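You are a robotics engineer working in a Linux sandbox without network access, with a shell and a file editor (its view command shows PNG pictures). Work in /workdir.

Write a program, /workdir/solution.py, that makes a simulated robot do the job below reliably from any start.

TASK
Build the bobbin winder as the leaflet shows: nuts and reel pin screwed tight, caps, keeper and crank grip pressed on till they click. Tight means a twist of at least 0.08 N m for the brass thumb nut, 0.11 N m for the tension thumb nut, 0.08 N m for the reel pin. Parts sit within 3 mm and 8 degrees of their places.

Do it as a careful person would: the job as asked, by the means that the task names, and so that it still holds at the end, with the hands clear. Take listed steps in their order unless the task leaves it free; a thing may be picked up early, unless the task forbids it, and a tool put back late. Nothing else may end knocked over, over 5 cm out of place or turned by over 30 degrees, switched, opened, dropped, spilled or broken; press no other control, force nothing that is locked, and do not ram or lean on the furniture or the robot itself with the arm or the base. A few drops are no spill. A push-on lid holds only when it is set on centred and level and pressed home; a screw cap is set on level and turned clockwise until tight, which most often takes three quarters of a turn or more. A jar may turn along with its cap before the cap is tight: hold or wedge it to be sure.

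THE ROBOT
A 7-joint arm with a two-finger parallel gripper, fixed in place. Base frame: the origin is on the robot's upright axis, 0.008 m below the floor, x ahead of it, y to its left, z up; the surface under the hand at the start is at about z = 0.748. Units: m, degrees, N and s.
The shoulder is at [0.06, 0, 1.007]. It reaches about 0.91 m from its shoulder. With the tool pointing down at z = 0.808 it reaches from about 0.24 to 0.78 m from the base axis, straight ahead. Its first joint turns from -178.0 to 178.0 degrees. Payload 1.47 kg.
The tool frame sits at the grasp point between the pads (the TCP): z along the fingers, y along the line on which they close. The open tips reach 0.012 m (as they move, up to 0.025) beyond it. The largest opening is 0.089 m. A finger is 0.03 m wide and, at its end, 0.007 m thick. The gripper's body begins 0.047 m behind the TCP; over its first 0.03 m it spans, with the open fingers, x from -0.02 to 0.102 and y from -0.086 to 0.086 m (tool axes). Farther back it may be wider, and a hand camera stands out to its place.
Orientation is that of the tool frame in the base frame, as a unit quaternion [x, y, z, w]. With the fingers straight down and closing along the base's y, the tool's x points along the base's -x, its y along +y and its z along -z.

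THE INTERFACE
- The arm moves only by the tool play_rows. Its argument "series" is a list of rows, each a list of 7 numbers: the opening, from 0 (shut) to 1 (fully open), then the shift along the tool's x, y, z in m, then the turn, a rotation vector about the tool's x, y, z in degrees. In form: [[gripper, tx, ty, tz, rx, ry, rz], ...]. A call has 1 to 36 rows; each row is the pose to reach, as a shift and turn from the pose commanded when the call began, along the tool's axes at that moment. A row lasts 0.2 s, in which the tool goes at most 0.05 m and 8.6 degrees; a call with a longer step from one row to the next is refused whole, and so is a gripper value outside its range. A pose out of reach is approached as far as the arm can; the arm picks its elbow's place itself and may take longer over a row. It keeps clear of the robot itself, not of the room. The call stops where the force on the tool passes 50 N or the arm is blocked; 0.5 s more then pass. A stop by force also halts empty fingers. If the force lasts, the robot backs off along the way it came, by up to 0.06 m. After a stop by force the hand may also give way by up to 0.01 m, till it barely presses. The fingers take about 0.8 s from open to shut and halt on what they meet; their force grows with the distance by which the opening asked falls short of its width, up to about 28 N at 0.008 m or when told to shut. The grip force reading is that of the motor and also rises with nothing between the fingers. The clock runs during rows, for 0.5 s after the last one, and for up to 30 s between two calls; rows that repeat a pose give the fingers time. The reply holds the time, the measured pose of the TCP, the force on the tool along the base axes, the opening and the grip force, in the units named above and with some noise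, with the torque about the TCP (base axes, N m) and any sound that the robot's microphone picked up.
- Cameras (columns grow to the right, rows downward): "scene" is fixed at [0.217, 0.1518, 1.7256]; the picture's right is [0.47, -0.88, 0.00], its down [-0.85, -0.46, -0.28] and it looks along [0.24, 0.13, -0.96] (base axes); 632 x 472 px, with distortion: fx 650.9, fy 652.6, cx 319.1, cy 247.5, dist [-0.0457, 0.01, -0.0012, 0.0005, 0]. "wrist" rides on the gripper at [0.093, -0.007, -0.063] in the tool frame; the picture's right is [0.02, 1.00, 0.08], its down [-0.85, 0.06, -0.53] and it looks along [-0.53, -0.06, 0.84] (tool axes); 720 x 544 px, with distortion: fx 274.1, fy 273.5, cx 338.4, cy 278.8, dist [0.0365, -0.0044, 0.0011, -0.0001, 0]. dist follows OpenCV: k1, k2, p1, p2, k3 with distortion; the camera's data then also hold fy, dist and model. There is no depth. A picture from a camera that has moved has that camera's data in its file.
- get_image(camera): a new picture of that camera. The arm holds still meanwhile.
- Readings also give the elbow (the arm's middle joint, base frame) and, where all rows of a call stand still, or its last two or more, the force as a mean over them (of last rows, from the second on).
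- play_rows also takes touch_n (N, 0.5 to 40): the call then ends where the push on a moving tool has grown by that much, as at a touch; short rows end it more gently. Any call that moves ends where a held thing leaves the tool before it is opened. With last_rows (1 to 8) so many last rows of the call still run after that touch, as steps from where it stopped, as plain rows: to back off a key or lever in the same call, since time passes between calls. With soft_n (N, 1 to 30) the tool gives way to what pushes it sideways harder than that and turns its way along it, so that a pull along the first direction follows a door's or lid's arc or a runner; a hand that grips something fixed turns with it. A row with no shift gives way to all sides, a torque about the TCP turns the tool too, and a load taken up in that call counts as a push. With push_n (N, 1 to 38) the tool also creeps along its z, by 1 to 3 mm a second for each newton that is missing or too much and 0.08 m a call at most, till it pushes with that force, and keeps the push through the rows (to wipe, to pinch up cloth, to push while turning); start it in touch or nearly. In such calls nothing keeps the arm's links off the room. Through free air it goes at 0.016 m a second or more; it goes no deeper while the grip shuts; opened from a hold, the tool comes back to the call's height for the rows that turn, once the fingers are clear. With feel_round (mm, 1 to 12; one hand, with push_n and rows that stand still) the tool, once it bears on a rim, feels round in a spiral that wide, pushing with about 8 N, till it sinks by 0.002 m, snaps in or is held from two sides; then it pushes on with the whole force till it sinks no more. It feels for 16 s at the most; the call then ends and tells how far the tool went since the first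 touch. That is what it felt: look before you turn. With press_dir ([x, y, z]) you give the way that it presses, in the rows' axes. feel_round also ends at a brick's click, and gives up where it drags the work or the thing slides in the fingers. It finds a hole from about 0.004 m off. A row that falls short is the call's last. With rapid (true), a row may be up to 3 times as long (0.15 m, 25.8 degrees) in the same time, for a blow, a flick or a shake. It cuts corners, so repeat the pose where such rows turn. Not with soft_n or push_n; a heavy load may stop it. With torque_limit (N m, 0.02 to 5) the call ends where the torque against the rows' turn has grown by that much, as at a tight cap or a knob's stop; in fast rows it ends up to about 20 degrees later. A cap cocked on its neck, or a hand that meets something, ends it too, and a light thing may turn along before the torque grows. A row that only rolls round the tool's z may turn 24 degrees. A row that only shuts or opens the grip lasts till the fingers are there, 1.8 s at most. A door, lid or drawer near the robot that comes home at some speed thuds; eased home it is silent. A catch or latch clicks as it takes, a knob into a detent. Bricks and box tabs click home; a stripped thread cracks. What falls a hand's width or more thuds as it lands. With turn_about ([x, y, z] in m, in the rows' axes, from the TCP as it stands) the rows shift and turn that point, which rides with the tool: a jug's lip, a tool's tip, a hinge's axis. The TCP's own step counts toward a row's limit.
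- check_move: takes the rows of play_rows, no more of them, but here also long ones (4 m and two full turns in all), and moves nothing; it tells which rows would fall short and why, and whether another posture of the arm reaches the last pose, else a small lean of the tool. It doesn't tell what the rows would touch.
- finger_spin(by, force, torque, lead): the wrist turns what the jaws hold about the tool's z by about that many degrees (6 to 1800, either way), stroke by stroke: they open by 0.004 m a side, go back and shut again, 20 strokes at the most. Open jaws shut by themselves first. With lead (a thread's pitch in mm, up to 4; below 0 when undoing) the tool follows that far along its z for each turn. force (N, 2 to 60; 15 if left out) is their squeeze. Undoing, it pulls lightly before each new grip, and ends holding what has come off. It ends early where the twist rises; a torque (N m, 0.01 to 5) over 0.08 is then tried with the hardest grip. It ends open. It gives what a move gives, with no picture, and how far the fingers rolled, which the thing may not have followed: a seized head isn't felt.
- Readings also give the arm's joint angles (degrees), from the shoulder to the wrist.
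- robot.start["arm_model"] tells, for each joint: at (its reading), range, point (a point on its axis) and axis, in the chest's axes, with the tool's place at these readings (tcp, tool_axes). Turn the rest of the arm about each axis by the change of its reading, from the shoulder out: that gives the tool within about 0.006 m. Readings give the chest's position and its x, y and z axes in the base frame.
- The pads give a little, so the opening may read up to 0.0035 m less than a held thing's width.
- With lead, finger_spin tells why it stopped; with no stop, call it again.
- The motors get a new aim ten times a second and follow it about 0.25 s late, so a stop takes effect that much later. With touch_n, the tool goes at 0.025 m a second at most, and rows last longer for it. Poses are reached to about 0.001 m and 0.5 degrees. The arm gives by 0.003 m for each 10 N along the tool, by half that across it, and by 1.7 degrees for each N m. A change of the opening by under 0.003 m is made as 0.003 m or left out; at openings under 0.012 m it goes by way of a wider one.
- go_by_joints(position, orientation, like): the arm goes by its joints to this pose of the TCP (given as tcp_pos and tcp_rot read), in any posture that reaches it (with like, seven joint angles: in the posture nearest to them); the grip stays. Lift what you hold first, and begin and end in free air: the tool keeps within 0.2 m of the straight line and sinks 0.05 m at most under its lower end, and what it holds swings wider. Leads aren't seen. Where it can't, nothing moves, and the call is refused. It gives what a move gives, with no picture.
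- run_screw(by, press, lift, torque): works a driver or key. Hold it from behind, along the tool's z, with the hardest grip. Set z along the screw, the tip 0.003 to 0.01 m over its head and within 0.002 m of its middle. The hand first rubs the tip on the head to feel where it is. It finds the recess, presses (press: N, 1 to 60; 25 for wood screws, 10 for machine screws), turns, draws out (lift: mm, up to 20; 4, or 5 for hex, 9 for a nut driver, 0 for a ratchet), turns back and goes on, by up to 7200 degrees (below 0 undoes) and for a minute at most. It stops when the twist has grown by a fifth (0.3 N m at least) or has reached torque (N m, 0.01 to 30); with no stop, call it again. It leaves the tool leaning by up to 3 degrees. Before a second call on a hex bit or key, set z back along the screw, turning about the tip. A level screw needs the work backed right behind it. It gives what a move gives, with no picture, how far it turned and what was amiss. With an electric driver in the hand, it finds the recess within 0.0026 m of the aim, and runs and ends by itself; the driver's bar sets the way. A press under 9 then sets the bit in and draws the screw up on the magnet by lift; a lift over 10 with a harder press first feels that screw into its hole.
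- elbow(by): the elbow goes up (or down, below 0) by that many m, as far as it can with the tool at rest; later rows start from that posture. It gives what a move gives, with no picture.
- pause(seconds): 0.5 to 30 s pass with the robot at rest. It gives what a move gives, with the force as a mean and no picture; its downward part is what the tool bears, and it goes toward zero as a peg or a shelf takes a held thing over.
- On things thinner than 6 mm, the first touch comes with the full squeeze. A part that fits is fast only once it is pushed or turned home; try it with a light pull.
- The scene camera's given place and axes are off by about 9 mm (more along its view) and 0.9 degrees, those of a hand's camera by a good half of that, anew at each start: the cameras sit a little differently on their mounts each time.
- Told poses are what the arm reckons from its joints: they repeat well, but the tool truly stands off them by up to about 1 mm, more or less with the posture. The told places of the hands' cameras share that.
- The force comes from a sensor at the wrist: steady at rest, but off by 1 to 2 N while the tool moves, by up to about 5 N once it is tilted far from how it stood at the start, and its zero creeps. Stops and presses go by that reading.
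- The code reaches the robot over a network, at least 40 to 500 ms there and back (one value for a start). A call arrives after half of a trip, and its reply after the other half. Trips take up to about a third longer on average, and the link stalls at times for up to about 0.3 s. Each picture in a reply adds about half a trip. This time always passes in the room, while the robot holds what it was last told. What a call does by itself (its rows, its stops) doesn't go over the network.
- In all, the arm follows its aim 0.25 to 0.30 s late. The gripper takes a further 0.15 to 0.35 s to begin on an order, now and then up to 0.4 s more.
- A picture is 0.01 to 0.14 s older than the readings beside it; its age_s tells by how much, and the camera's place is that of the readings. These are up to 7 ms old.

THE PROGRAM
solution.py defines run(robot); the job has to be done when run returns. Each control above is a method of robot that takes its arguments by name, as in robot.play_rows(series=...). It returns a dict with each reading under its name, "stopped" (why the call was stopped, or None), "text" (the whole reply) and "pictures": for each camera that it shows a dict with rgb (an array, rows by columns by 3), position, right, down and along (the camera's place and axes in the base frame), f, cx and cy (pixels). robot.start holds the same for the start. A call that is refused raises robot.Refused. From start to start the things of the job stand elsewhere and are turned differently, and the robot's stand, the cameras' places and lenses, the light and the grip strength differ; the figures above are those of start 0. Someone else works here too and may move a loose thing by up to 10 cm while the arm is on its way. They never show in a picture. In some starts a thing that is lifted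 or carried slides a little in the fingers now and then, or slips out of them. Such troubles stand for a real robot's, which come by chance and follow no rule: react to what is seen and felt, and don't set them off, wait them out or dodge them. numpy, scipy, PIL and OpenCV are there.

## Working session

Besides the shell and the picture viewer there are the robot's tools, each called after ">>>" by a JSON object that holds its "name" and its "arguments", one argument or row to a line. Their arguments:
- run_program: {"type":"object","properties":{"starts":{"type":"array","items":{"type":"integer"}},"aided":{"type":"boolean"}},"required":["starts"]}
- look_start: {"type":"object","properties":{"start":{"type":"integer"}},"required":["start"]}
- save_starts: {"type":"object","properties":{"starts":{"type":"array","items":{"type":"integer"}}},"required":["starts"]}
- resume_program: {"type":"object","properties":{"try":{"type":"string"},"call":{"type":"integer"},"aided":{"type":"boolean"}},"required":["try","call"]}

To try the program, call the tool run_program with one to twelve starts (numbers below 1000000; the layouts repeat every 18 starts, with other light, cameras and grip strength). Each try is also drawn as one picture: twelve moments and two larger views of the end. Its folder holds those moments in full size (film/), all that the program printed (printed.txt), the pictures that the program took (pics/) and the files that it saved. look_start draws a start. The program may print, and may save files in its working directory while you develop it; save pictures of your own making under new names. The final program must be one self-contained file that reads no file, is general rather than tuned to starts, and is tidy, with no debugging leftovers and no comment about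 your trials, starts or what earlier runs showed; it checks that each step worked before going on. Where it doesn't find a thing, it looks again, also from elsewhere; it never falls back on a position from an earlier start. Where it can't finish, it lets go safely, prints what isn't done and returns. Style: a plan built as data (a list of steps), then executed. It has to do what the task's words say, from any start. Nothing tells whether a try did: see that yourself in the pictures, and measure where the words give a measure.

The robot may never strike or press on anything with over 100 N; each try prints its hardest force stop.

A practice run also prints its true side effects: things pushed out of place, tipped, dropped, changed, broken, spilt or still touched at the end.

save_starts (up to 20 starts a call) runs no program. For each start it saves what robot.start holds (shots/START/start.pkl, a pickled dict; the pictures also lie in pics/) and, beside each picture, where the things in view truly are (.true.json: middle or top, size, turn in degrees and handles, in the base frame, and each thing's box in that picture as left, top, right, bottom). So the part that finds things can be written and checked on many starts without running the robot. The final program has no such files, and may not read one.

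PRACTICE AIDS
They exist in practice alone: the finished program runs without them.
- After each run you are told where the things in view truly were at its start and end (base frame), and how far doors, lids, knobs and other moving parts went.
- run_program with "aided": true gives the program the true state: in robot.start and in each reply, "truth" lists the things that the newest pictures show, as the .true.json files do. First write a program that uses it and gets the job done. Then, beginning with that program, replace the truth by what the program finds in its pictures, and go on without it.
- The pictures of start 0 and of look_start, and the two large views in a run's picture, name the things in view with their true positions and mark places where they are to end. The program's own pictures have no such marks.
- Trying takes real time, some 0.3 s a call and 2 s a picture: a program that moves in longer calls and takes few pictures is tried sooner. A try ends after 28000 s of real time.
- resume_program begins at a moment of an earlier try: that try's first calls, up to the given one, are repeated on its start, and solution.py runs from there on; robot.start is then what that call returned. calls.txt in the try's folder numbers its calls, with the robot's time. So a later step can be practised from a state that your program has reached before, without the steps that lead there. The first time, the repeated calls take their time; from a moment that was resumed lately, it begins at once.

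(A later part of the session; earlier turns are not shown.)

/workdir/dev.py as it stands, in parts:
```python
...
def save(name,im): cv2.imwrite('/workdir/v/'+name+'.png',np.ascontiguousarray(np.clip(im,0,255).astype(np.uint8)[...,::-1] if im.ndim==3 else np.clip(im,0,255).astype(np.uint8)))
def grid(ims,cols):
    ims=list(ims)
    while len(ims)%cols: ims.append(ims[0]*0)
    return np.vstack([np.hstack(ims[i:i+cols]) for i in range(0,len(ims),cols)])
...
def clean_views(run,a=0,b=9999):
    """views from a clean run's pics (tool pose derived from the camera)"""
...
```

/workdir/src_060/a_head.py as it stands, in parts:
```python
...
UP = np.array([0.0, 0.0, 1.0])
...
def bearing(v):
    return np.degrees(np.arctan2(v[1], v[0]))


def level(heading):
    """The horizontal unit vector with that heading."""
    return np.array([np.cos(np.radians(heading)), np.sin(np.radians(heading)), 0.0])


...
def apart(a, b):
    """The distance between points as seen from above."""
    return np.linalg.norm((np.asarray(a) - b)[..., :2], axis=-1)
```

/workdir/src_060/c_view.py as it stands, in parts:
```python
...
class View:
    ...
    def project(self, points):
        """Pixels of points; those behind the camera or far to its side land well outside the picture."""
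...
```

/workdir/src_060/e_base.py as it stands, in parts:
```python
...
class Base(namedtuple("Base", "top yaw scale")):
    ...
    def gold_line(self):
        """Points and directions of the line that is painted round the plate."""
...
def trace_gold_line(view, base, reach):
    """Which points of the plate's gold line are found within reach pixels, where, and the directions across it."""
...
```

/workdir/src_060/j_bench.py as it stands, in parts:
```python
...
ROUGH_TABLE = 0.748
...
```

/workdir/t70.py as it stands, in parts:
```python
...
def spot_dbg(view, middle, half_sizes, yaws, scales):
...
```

View /workdir/v/a.png

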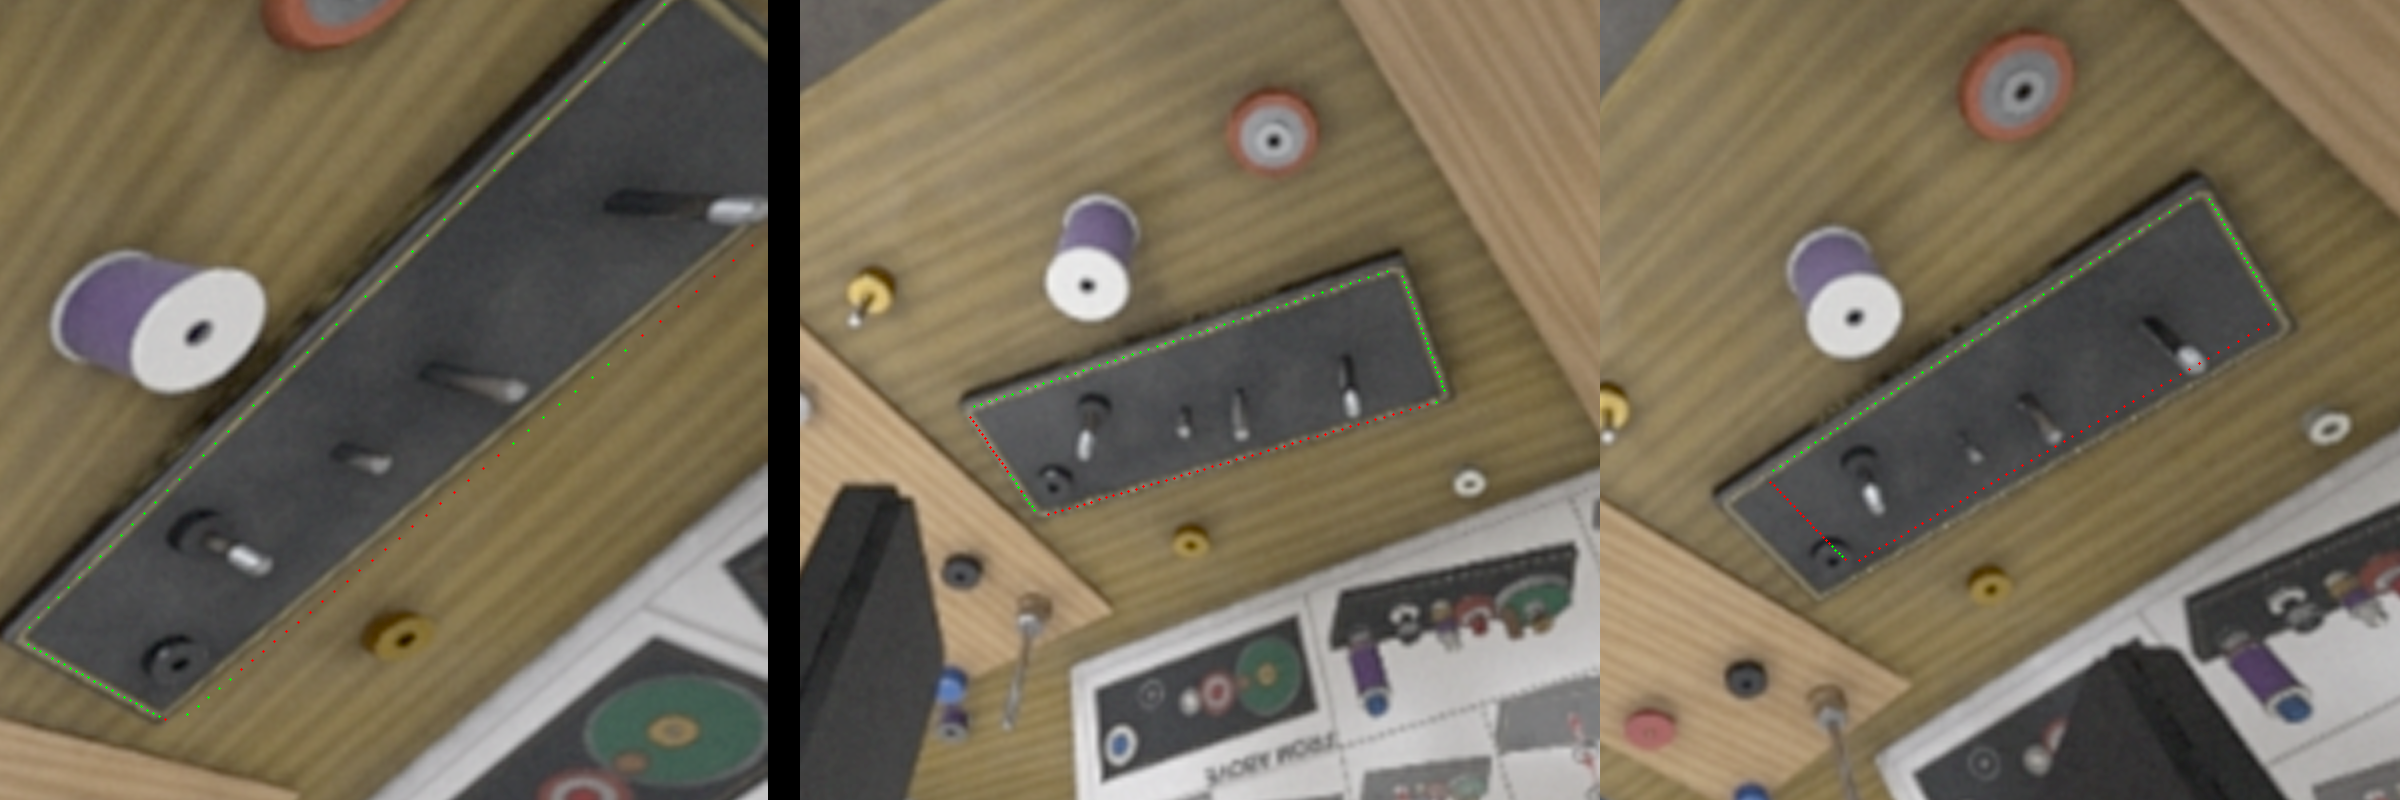

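```bash
cd /workdir && nproc && ls -d runs/*_start* | wc -l && cat > t71.py <<'E'
from t70 import *
from multiprocessing import Pool
def one(run):
    cv2.setNumThreads(1)
    try:
        calls=open(f'runs/{run}/calls.txt').read().split('\n')
        n=0
        while 2*n+1<len(calls) and 'go_by' in calls[2*n] and 'get_image' in calls[2*n+1]: n+=1
        vs=clean_views(run,0,40)[:n]
        far=[v for v in vs if abs(v.tcp[2]-1.05)<.015]; near=[v for v in vs if abs(v.tcp[2]-1.05)>=.015][:6]
        out=[];base=None
        for v in far:
            toward=round(bearing(v.tcp)/20)*20
            o=spot_dbg(v,0.5*level(toward)+(ROUGH_TABLE+.01)*UP,(.45,.55),range(0,180,3),(.92,1,1.08))
            out.append((toward,o)); 
            g=[x for x in o if x[3]>95]
            if g: base=g[0][2]
        s=f'{run} '
        for t,o in out: s+=f'[{t}: '+' '.join(f"{x[3]}{'' if base is not None and apart(x[1].top,base.top)<.05 else 'F'}" for x in o)+'] '
        if base is not None:
            s+='near '+' '.join(str(max(x[3] for x in spot_dbg(v,np.r_[base.top[:2],.76],(.17,.17),base.yaw+np.array([-2.5,0,2.5]),np.arange(.82,1.2,.04)))) for v in near)
        return s
    except Exception as e: return f'{run} {e!r}'
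runs={}
for d in sorted(glob.glob('runs/*_start*')):
    r=os.path.basename(d)
    if int(r[:3])>=20 and os.path.exists(d+'/pics/002_wrist.png') and 'go_by' in open(d+'/calls.txt').readline(): runs[r.split('start')[1]]=r
with Pool(os.cpu_count()) as p:
    for s in p.imap(one,list(runs.values())[-70:]): print(s,flush=True)
E
OMP_NUM_THREADS=1 OPENBLAS_NUM_THREADS=1 timeout 550 python3 t71.py
```

```text
2
216Traceback (most recent call last):
  File "/workdir/t71.py", line 27, in <module>
    if int(r[:3])>=20 and os.path.exists(d+'/pics/002_wrist.png') and 'go_by' in open(d+'/calls.txt').readline(): runs[r.split('start')[1]]=r
                                                                                 ~~~~^^^^^^^^^^^^^^^^
FileNotFoundError: [Errno 2] No such file or directory: 'runs/020_start18/calls.txt'
```

```bash
cd /workdir && sed -i "s#os.path.exists(d+'/pics/002_wrist.png') and#os.path.exists(d+'/pics/002_wrist.png') and os.path.exists(d+'/calls.txt') and#" t71.py && OMP_NUM_THREADS=1 OPENBLAS_NUM_THREADS=1 timeout 550 python3 t71.py
```

```text
021_start61 [0: 148 148 148] near 148 148 135 146 142 148
021_start67 [0: 148 148 148] near 148 148 102 148 133 130
021_start70 [0: 141 142 142] near 148 148 148 148 115 148
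023_start72 [0: 147 147 147] near 148 147 126 148 129 147
022_start75 [0: 98 77 98] near 147 146 140 148 110 148
022_start77 [0: 148 148 148] near 145 139 148 147 121 148
023_start81 [0: 99 99 99] near 140 137 146 141 120 148
023_start83 [0: 124 125 126] near 141 141 139 148 109 148
023_start85 [0: 148 148 148] near 148 148 95 148 148 132
023_start905 [0: 148 148 148] near 148 146 148 148 136 148
024_start103 [0: 133 133 135] near 148 148 123 148 119 128
024_start1035 [0: 97 97 97] near 146 137 148 139 103 148
024_start90 [0: 117 117 117] near 141 139 148 147 137 148
024_start91 [0: 140 137 142] near 147 148 104 146 139 137
026_start911 [0: 122 121 121] near 140 144 133 144 102 148
024_start922 [0: 124 124 124] near 115 140 91 124 123 132
025_start924 [0: 99 99 99] near 148 124 95 144 106 148
026_start975 [0: 142 142 142] near 148 148 148 148 141 148
026_start1845 [0: 146 146 146] near 148 146 148 147 112 148
026_start1847 [0: 141 141 143] near 146 148 111 148 138 147
026_start1854 [0: 138 138 138] near 147 148 133 148 131 144
026_start1891 [0: 132 132 134] near 146 148 95 144 136 135
026_start1879 [0: 147 147 147] near 148 148 127 146 130 148
027_start3006 [0: 146 146 146] near 147 146 148 148 126 146
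027_start3007 [0: 146 146 146] near 148 148 81 148 104 142
027_start3009 [0: 146 146 147] near 148 148 125 148 147 148
027_start3010 [0: 137 137 137] near 142 145 104 146 131 148
027_start3012 [0: 106 107 106] near 148 144 148 148 139 148
027_start3015 [0: 110 110 110] near 148 147 74 148 147 148
028_start3017 [0: 148 148 148] near 148 147 120 146 146 148
028_start3019 [0: 148 148 148] near 148 148 101 148 148 133
028_start3022 [0: 148 148 148] near 148 136 148 147 115 148
029_start3024 [0: 111 112 113] near 114 127 120 112 77 133
029_start3025 [0: 145 145 145] near 147 148 99 145 140 138
029_start3028 [0: 140 140 140] near 146 147 94 144 136 142
029_start3029 [0: 146 146 146] near 147 141 148 148 131 148
029_start3030 [0: 137 137 137] near 148 148 102 148 115 148
029_start3031 [0: 122 122 122] near 142 140 148 134 105 148
029_start3033 [0: 145 145 145] near 147 139 148 144 111 148
034_start3034 [0: 98 99 97] near 130 126 148 135 111 148
034_start3035 [0: 144 144 144] near 148 146 104 148 139 148
034_start3036 [0: 116 116 116] near 148 148 148 148 135 148
034_start3042 [0: 133 133 133] near 141 136 148 148 133 148
034_start3046 [0: 146 146 146] near 147 147 109 148 117 148
048_start3051 [0: 111 111 111] near 147 141 91 148 123 148
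048_start3053 [0: 144 144 144] near 148 148 100 148 141 148
048_start3054 [0: 107 107 107] near 134 135 148 129 108 148
048_start3055 [0: 148 148 148] near 148 148 109 148 148 135
048_start3060 [0: 105 75 105] near 127 129 98 114 108 135
048_start3061 [0: 134 134 134] near 147 148 102 144 124 140
060_start3071 [0: 148 148 148] near 148 148 112 148 145 148
060_start3072 [0: 130 132 132] near 142 142 148 139 109 148
060_start3076 [0: 145 145 145] near 148 145 131 148 98 148
060_start3078 [0: 121 124 124] near 140 136 148 148 132 148
060_start3079 [0: 144 144 144] near 147 148 106 146 146 130
061_start3080 [0: 121 121 121] near 145 125 97 148 117 148
061_start3081 [0: 136 139 136] near 148 148 148 148 133 148
061_start3082 [0: 147 147 147] near 148 146 109 148 141 148
061_start3083 [0: 148 148 148] near 148 144 148 148 135 148
061_start3085 [0: 148 148 148] near 148 148 138 145 142 148
061_start3087 [0: 102 100 102] near 144 130 141 144 113 148
061_start3090 [0: 114 114 114] near 148 144 148 148 125 148
066_start3100 [0: 148 148 148] near 147 146 78 147 114 148
066_start3101 [0: 148 148 148] near 148 142 148 148 145 148
066_start3102 [0: 76F 80F 79F] [40: 82F 77F 82F] [-40: 20F 13F 12F] [20: 77F 80F 77F] [-20: 0F 0F 0F] 
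066_start3103 [0: 146 146 146] near 148 148 148 144 132 148
066_start3105 [0: 108 108 108] near 148 148 148 148 148 148
066_start3107 [0: 148 148 148] near 148 148 148 148 146 148
066_start3108 [0: 76 75 77] [40: 95 95 95] [-40: 63F 61F 58F] [20: 110 114 113] near 143 132 140 131 114 148
066_start3109 [0: 148 148 148] near 148 148 112 148 148 133
```

```bash
cd /workdir && cat > t72.py <<'E'
from t70 import *
vs=clean_views('066_start3108',0,12); ims=[]
for v,toward in zip(vs,(0,40,-40,20)):
    o=spot_dbg(v,0.5*level(toward)+(ROUGH_TABLE+.01)*UP,(.45,.55),range(0,180,3),(.92,1,1.08))
    for sc,b,b2,a,sh in o: print(toward,round(sc,3),b.top*1e3,b.yaw,b.scale,'->',b2.top*1e3,round(b2.yaw,1),a,sh)
    b2=o[0][2]; f,at,n,sh=trace_gold_line(v,b2,2); im=v.rgb.copy()
    for p,ok in zip(v.project(b2.gold_line()[0]),f): cv2.circle(im,tuple((p+.5).astype(int)),1,(0,255,0) if ok else (255,0,0),-1)
    ims.append(im)
save('a',grid(ims,2))
E
python3 t72.py; cat src/h_arm.py; cat src/m_run.py; cat src/a_head.py
```

```text
0 0.212 [443.75 316.25 758.  ] 138.0 0.92 -> [439.29 309.88 767.86] 136.6 76 87
0 0.2 [447.5  316.25 758.  ] 135.0 0.92 -> [439.34 309.92 767.78] 136.6 75 87
0 0.189 [440.   323.75 758.  ] 135.0 1 -> [452.15 334.49 738.19] 136.6 77 87
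40 0.275 [446.77 315.14 758.  ] 135.0 0.92 -> [440.06 311.55 769.87] 136.3 95 148
40 0.267 [446.77 315.14 758.  ] 138.0 0.92 -> [440.09 311.58 769.79] 136.3 95 148
40 0.252 [454.27 311.39 758.  ] 138.0 1 -> [460.39 320.38 740.43] 136.3 95 148
-40 0.136 [ 761.77 -368.89  758.  ] 135.0 0.92 -> [ 760.98 -368.77  758.05] 134.3 63 148
-40 0.134 [ 761.77 -368.89  758.  ] 132.0 0.92 -> [ 763.18 -369.75  756.75] 134.3 61 148
-40 0.132 [ 754.27 -365.14  758.  ] 132.0 1 -> [ 755.95 -366.13  756.26] 134.3 58 148
20 0.283 [443.6  318.51 758.  ] 138.0 0.92 -> [439.46 310.43 769.43] 136.5 110 148
20 0.281 [443.6  318.51 758.  ] 135.0 0.92 -> [439.47 310.46 769.39] 136.5 114 148
20 0.252 [447.35 314.76 758.  ] 138.0 1 -> [454.65 326.36 739.93] 136.5 113 148


# ---- Moving the arm ----

# How far the arm gives to each newton of a push from below.
GIVE = 0.5 * MM


class Trouble(Exception):
    """A move or a check didn't turn out as it should."""


# What may go wrong in a step: also a reckoning that fails on pictures with nothing of use in them.
MISHAPS = (Trouble, ValueError, IndexError)


def between(start, end, step=0.03):
    """Poses from one to another, near enough to each other to be rows."""
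    (p, R), (q, S) = start, end
    swing = Rot.from_matrix(R.T @ S).as_rotvec()
    count = int(max(np.linalg.norm(q - p) / step, np.degrees(np.linalg.norm(swing)) / 8.2)) + 1
    return [(p + share * (q - p), R @ Rot.from_rotvec(share * swing).as_matrix()) for share in np.arange(1, count + 1) / count]


class Arm:
    """The robot's controls, with poses in the base frame, and its latest readings."""

    def __init__(self, robot):
        self.robot, self.chain = robot, Chain(robot.start)
        self.clicks = 0
        self.note(robot.start)
        self.opening = self.width
        self.camera = (np.array(robot.start["pictures"]["wrist"]["position"]) - self.tcp) @ self.tool

    def note(self, reply):
        """Keeps the readings of a reply, and counts the clicks heard."""
        self.tcp, self.tool = np.array(reply["tcp_pos"]), Rot.from_quat(reply["tcp_rot"]).as_matrix()
        self.force, self.torque = np.array(reply["ft_force"]), np.array(reply["wrist_torque"])
        self.width, self.joints = reply["gripper_width"], np.array(reply["joint angles"])
        self.stopped = reply.get("stopped")
        heard = " ".join(line for line in reply.get("text", "").splitlines() if line.startswith("heard"))
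        self.clicks += "snap" in heard or "click" in heard

    def call(self, control, **arguments):
        try:
            self.note(getattr(self.robot, control)(**arguments))
        except self.robot.Refused as refusal:
            raise Trouble(f"the robot refused a move ({refusal})")

    @property
    def pose(self):
        return self.tcp, self.tool

    def play(self, poses, **options):
        """Goes through the poses; tells whether it got to their end."""
        while poses:
            swings = Rot.from_matrix([self.tool.T @ R for _, R in poses[:36]]).as_rotvec(degrees=True)
            count = int(np.cumprod(np.linalg.norm(swings, axis=1) < 170).sum())
            series = [[min(self.opening / FULL_WIDTH, 1.0), *((p - self.tcp) @ self.tool), *swing]
                      for (p, _), swing in zip(poses, swings[:count])]
            self.call("play_rows", series=np.array(series).tolist(), **options)
            if self.stopped:
                return False
            poses = poses[count:] and between(self.pose, poses[count]) + poses[count + 1:]
        return True

    def move(self, p, R=None, step=0.02, **options):
        return self.play(between(self.pose, (p, self.tool if R is None else R), step), **options)

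    def creep(self, p, R=None, touch=5, step=0.002):
        """Goes slowly till it touches something; tells whether it got there without a touch."""
        return self.move(p, R, step, touch_n=touch)

    def through(self, waypoints):
        return [pose for start, end in zip([self.pose] + waypoints, waypoints) for pose in between(start, end)]

    def follow(self, waypoints):
        """Goes through the waypoints in free air."""
        if not waypoints:
            raise Trouble("there is no free way for the hand")
        p, R = waypoints[-1]
        if self.play(self.through(waypoints)) and np.linalg.norm(self.force) < 15:
            if np.linalg.norm(p - self.tcp) < 2 * MM or self.move(p, R) and np.linalg.norm(p - self.tcp) < 4 * MM:
                return
        raise Trouble(f"the arm stopped short ({self.stopped or 'held up or out of reach'})")

    def rise(self, height):
        """Goes straight up to that height, or as far as the arm reaches, also out of a push."""
        for _ in range(3):
            poses = between(self.pose, (np.r_[self.tcp[:2], height], self.tool), 0.012)
            poses = leading(poses, self.chain.inverse(*zip(*poses))[1] > 0)
            if self.tcp[2] < height - 2 * MM and not self.play(poses) and "left the tool" not in self.stopped:
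                raise Trouble(f"the hand was stopped as it rose ({self.stopped})")

    def swing_to(self, p, heading, pitch=0.0):
        """Goes by the joints to the nearest pose within reach, in the usual posture; for use high above the table."""
        for inward, twist in itertools.product(np.arange(0, 0.2, 0.02), (0, -20, 20)):
            place = p - inward * np.sign(apart(p, 0) - 0.5) * level(bearing(p))
            q, margin = self.chain.inverse(place, facing(heading + twist, pitch))
            if margin[0] > 14:
                return self.take_posture(q[0])

    def take_posture(self, q):
        (p,), (R,) = self.chain.forward(q)[:2]
        self.call("go_by_joints", position=p.tolist(), orientation=Rot.from_matrix(R).as_quat().tolist(), like=q.tolist())

    @property
    def wound(self):
        """Whether the shoulder or the wrist has turned over."""
        return abs(self.joints[0] - bearing(self.tcp)) > 120 or abs(self.joints[4]) > 150 or self.joints[5] < -10

    def lift_elbow(self):
        q, margin = self.chain.inverse(*self.pose)
        if margin[0] > 0 and abs(wrap(q[0, 6] - self.joints[6])) > 6:
            self.call("elbow", by=0.2)

    @property
    def holds(self):
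        return self.width > self.opening + 0.003

    def grip(self, opening):
        self.opening = float(np.clip(opening, 0, FULL_WIDTH))
        self.play([self.pose] * 2)

    def bear_down(self, poses, push, pull=0.0, **options):
        """Goes through the poses with a push, then eases it off or turns it into a pull; gives the pull that it then feels."""
        rest = self.force[2]
        self.play(poses, push_n=push, press_dir=(-UP @ self.tool).tolist(), **options)
        self.move(self.tcp + GIVE * (max(self.force[2] - rest, 0) + pull) * UP, step=0.003)
        return rest - self.force[2]

    def feel_round(self, width):
        self.bear_down([self.pose] * 3, 6, feel_round=width)

    def picture(self, mount):
        return View(self.robot.get_image(camera="wrist")["pictures"]["wrist"], self.tcp, self.tool, self.width, mount)


def run(robot):
    """Does the steps in their order, and tells what is left if one of them can't be done."""
    job, steps = Job(robot), list(STEPS)
    try:
        job.prepare()
        while steps:
            steps[:1] = job.do(steps[0])
        job.inspect()
        print(f"Not right: {'; '.join(sorted(job.flaws))}." if job.flaws else "The bobbin winder is built.")
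    except MISHAPS as mishap:
        left = [step.part for step in steps if step.finish != "off"] + ["the last look"]
        print(f"Stopped: {'; '.join([str(mishap), *sorted(job.flaws)])}. Not done: {', '.join(left)}.")
    try:
        job.withdraw(steps[0] if steps else STEPS[-1])
    except MISHAPS as mishap:
        print(f"The hand could not be withdrawn: {mishap}.")
"""Builds the bobbin winder shown on the leaflet.

The wrist camera is calibrated on the winder's base, and the loose parts are found by fitting their shapes to its pictures.
Then the STEPS are carried out in turn. Each is checked by touch, sound or sight, and is tried again after a mishap.
"""
import copy
import heapq
import itertools
from collections import namedtuple
from functools import cached_property, partial

import cv2
import numpy as np
from scipy import ndimage
from scipy.optimize import least_squares, linear_sum_assignment
from scipy.spatial import KDTree
from scipy.spatial.transform import Rotation as Rot

# A part goes on a post: its foot passes the entry height and ends at the seat (nominal mm over the plate). It is just set
# there, pressed till it clicks, or screwed to a twist (N m). A step that takes a part off again is added when it is called for.
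Step = namedtuple("Step", "part post entry seat finish twist", defaults=("set", 0.0))
STEPS = [
    Step("spacer collar", "wheel post", 37, 0),
    Step("spacer collar", "idler post", 30.3, 0),
    Step("spacer collar", "spindle post", 16.8, 0),
    Step("spindle pulley", "spindle post", 16.8, 7.7),
    Step("hand wheel", "wheel post", 37, 7.7),
    Step("idler wheel", "idler post", 30.3, 7.7),
    Step("brass thumb nut", "wheel post", 37, 28.3, "screw", 0.08),
    Step("idler cap", "idler post", 30.3, 21.6, "press"),
    Step("crank grip", "crank pin", 33.7, 18.0, "press"),
    Step("bobbin", "spindle post", 39.7, 19.5),
    Step("bobbin keeper", "spindle post", 39.7, 31.3, "press"),
    Step("tension disc", "tension post", 35.5, 7.7),
    Step("tension disc", "tension post", 35.5, 10.7),
    Step("tension spring", "tension post", 35.5, 13.7),
    Step("tension thumb nut", "tension post", 35.5, 26.3, "screw", 0.11),
    Step("reel pin", "reel boss", 7.7, 1.2, "screw", 0.08),
    Step("felt washer", "reel boss", 77.2, 17.5),
    Step("thread reel", "reel boss", 77.2, 21.5),
    Step("reel cap", "reel boss", 77.2, 68.8, "press"),
]

MM = 0.001
UP = np.array([0.0, 0.0, 1.0])


def unit(v):
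    v = np.asarray(v, float)
    return v / np.maximum(np.linalg.norm(v, axis=-1, keepdims=True), 1e-12)


def wrap(degrees):
    return (degrees + 180.0) % 360.0 - 180.0


def bearing(v):
    return np.degrees(np.arctan2(v[1], v[0]))


def level(heading):
    """The horizontal unit vector with that heading."""
    return np.array([np.cos(np.radians(heading)), np.sin(np.radians(heading)), 0.0])


def turn(axis, degrees):
    return Rot.from_rotvec(np.asarray(axis, float) * np.radians(degrees)).as_matrix()


def facing(heading, pitch=0.0):
    """Tool axes with the fingers down and the camera looking toward the heading; pitch swings the fingers that way."""
    return turn(UP, heading) @ turn([0, 1, 0], 180.0 - pitch)


def ramp(value, low, high):
    """0 at low, 1 at high, and level beyond them."""
    return np.clip((value - low) / (high - low), 0.0, 1.0)


def leading(items, flags):
    """The items up to the first whose flag is false."""
    return items[:int(np.cumprod(flags).sum())]


def apart(a, b):
    """The distance between points as seen from above."""
    return np.linalg.norm((np.asarray(a) - b)[..., :2], axis=-1)
```

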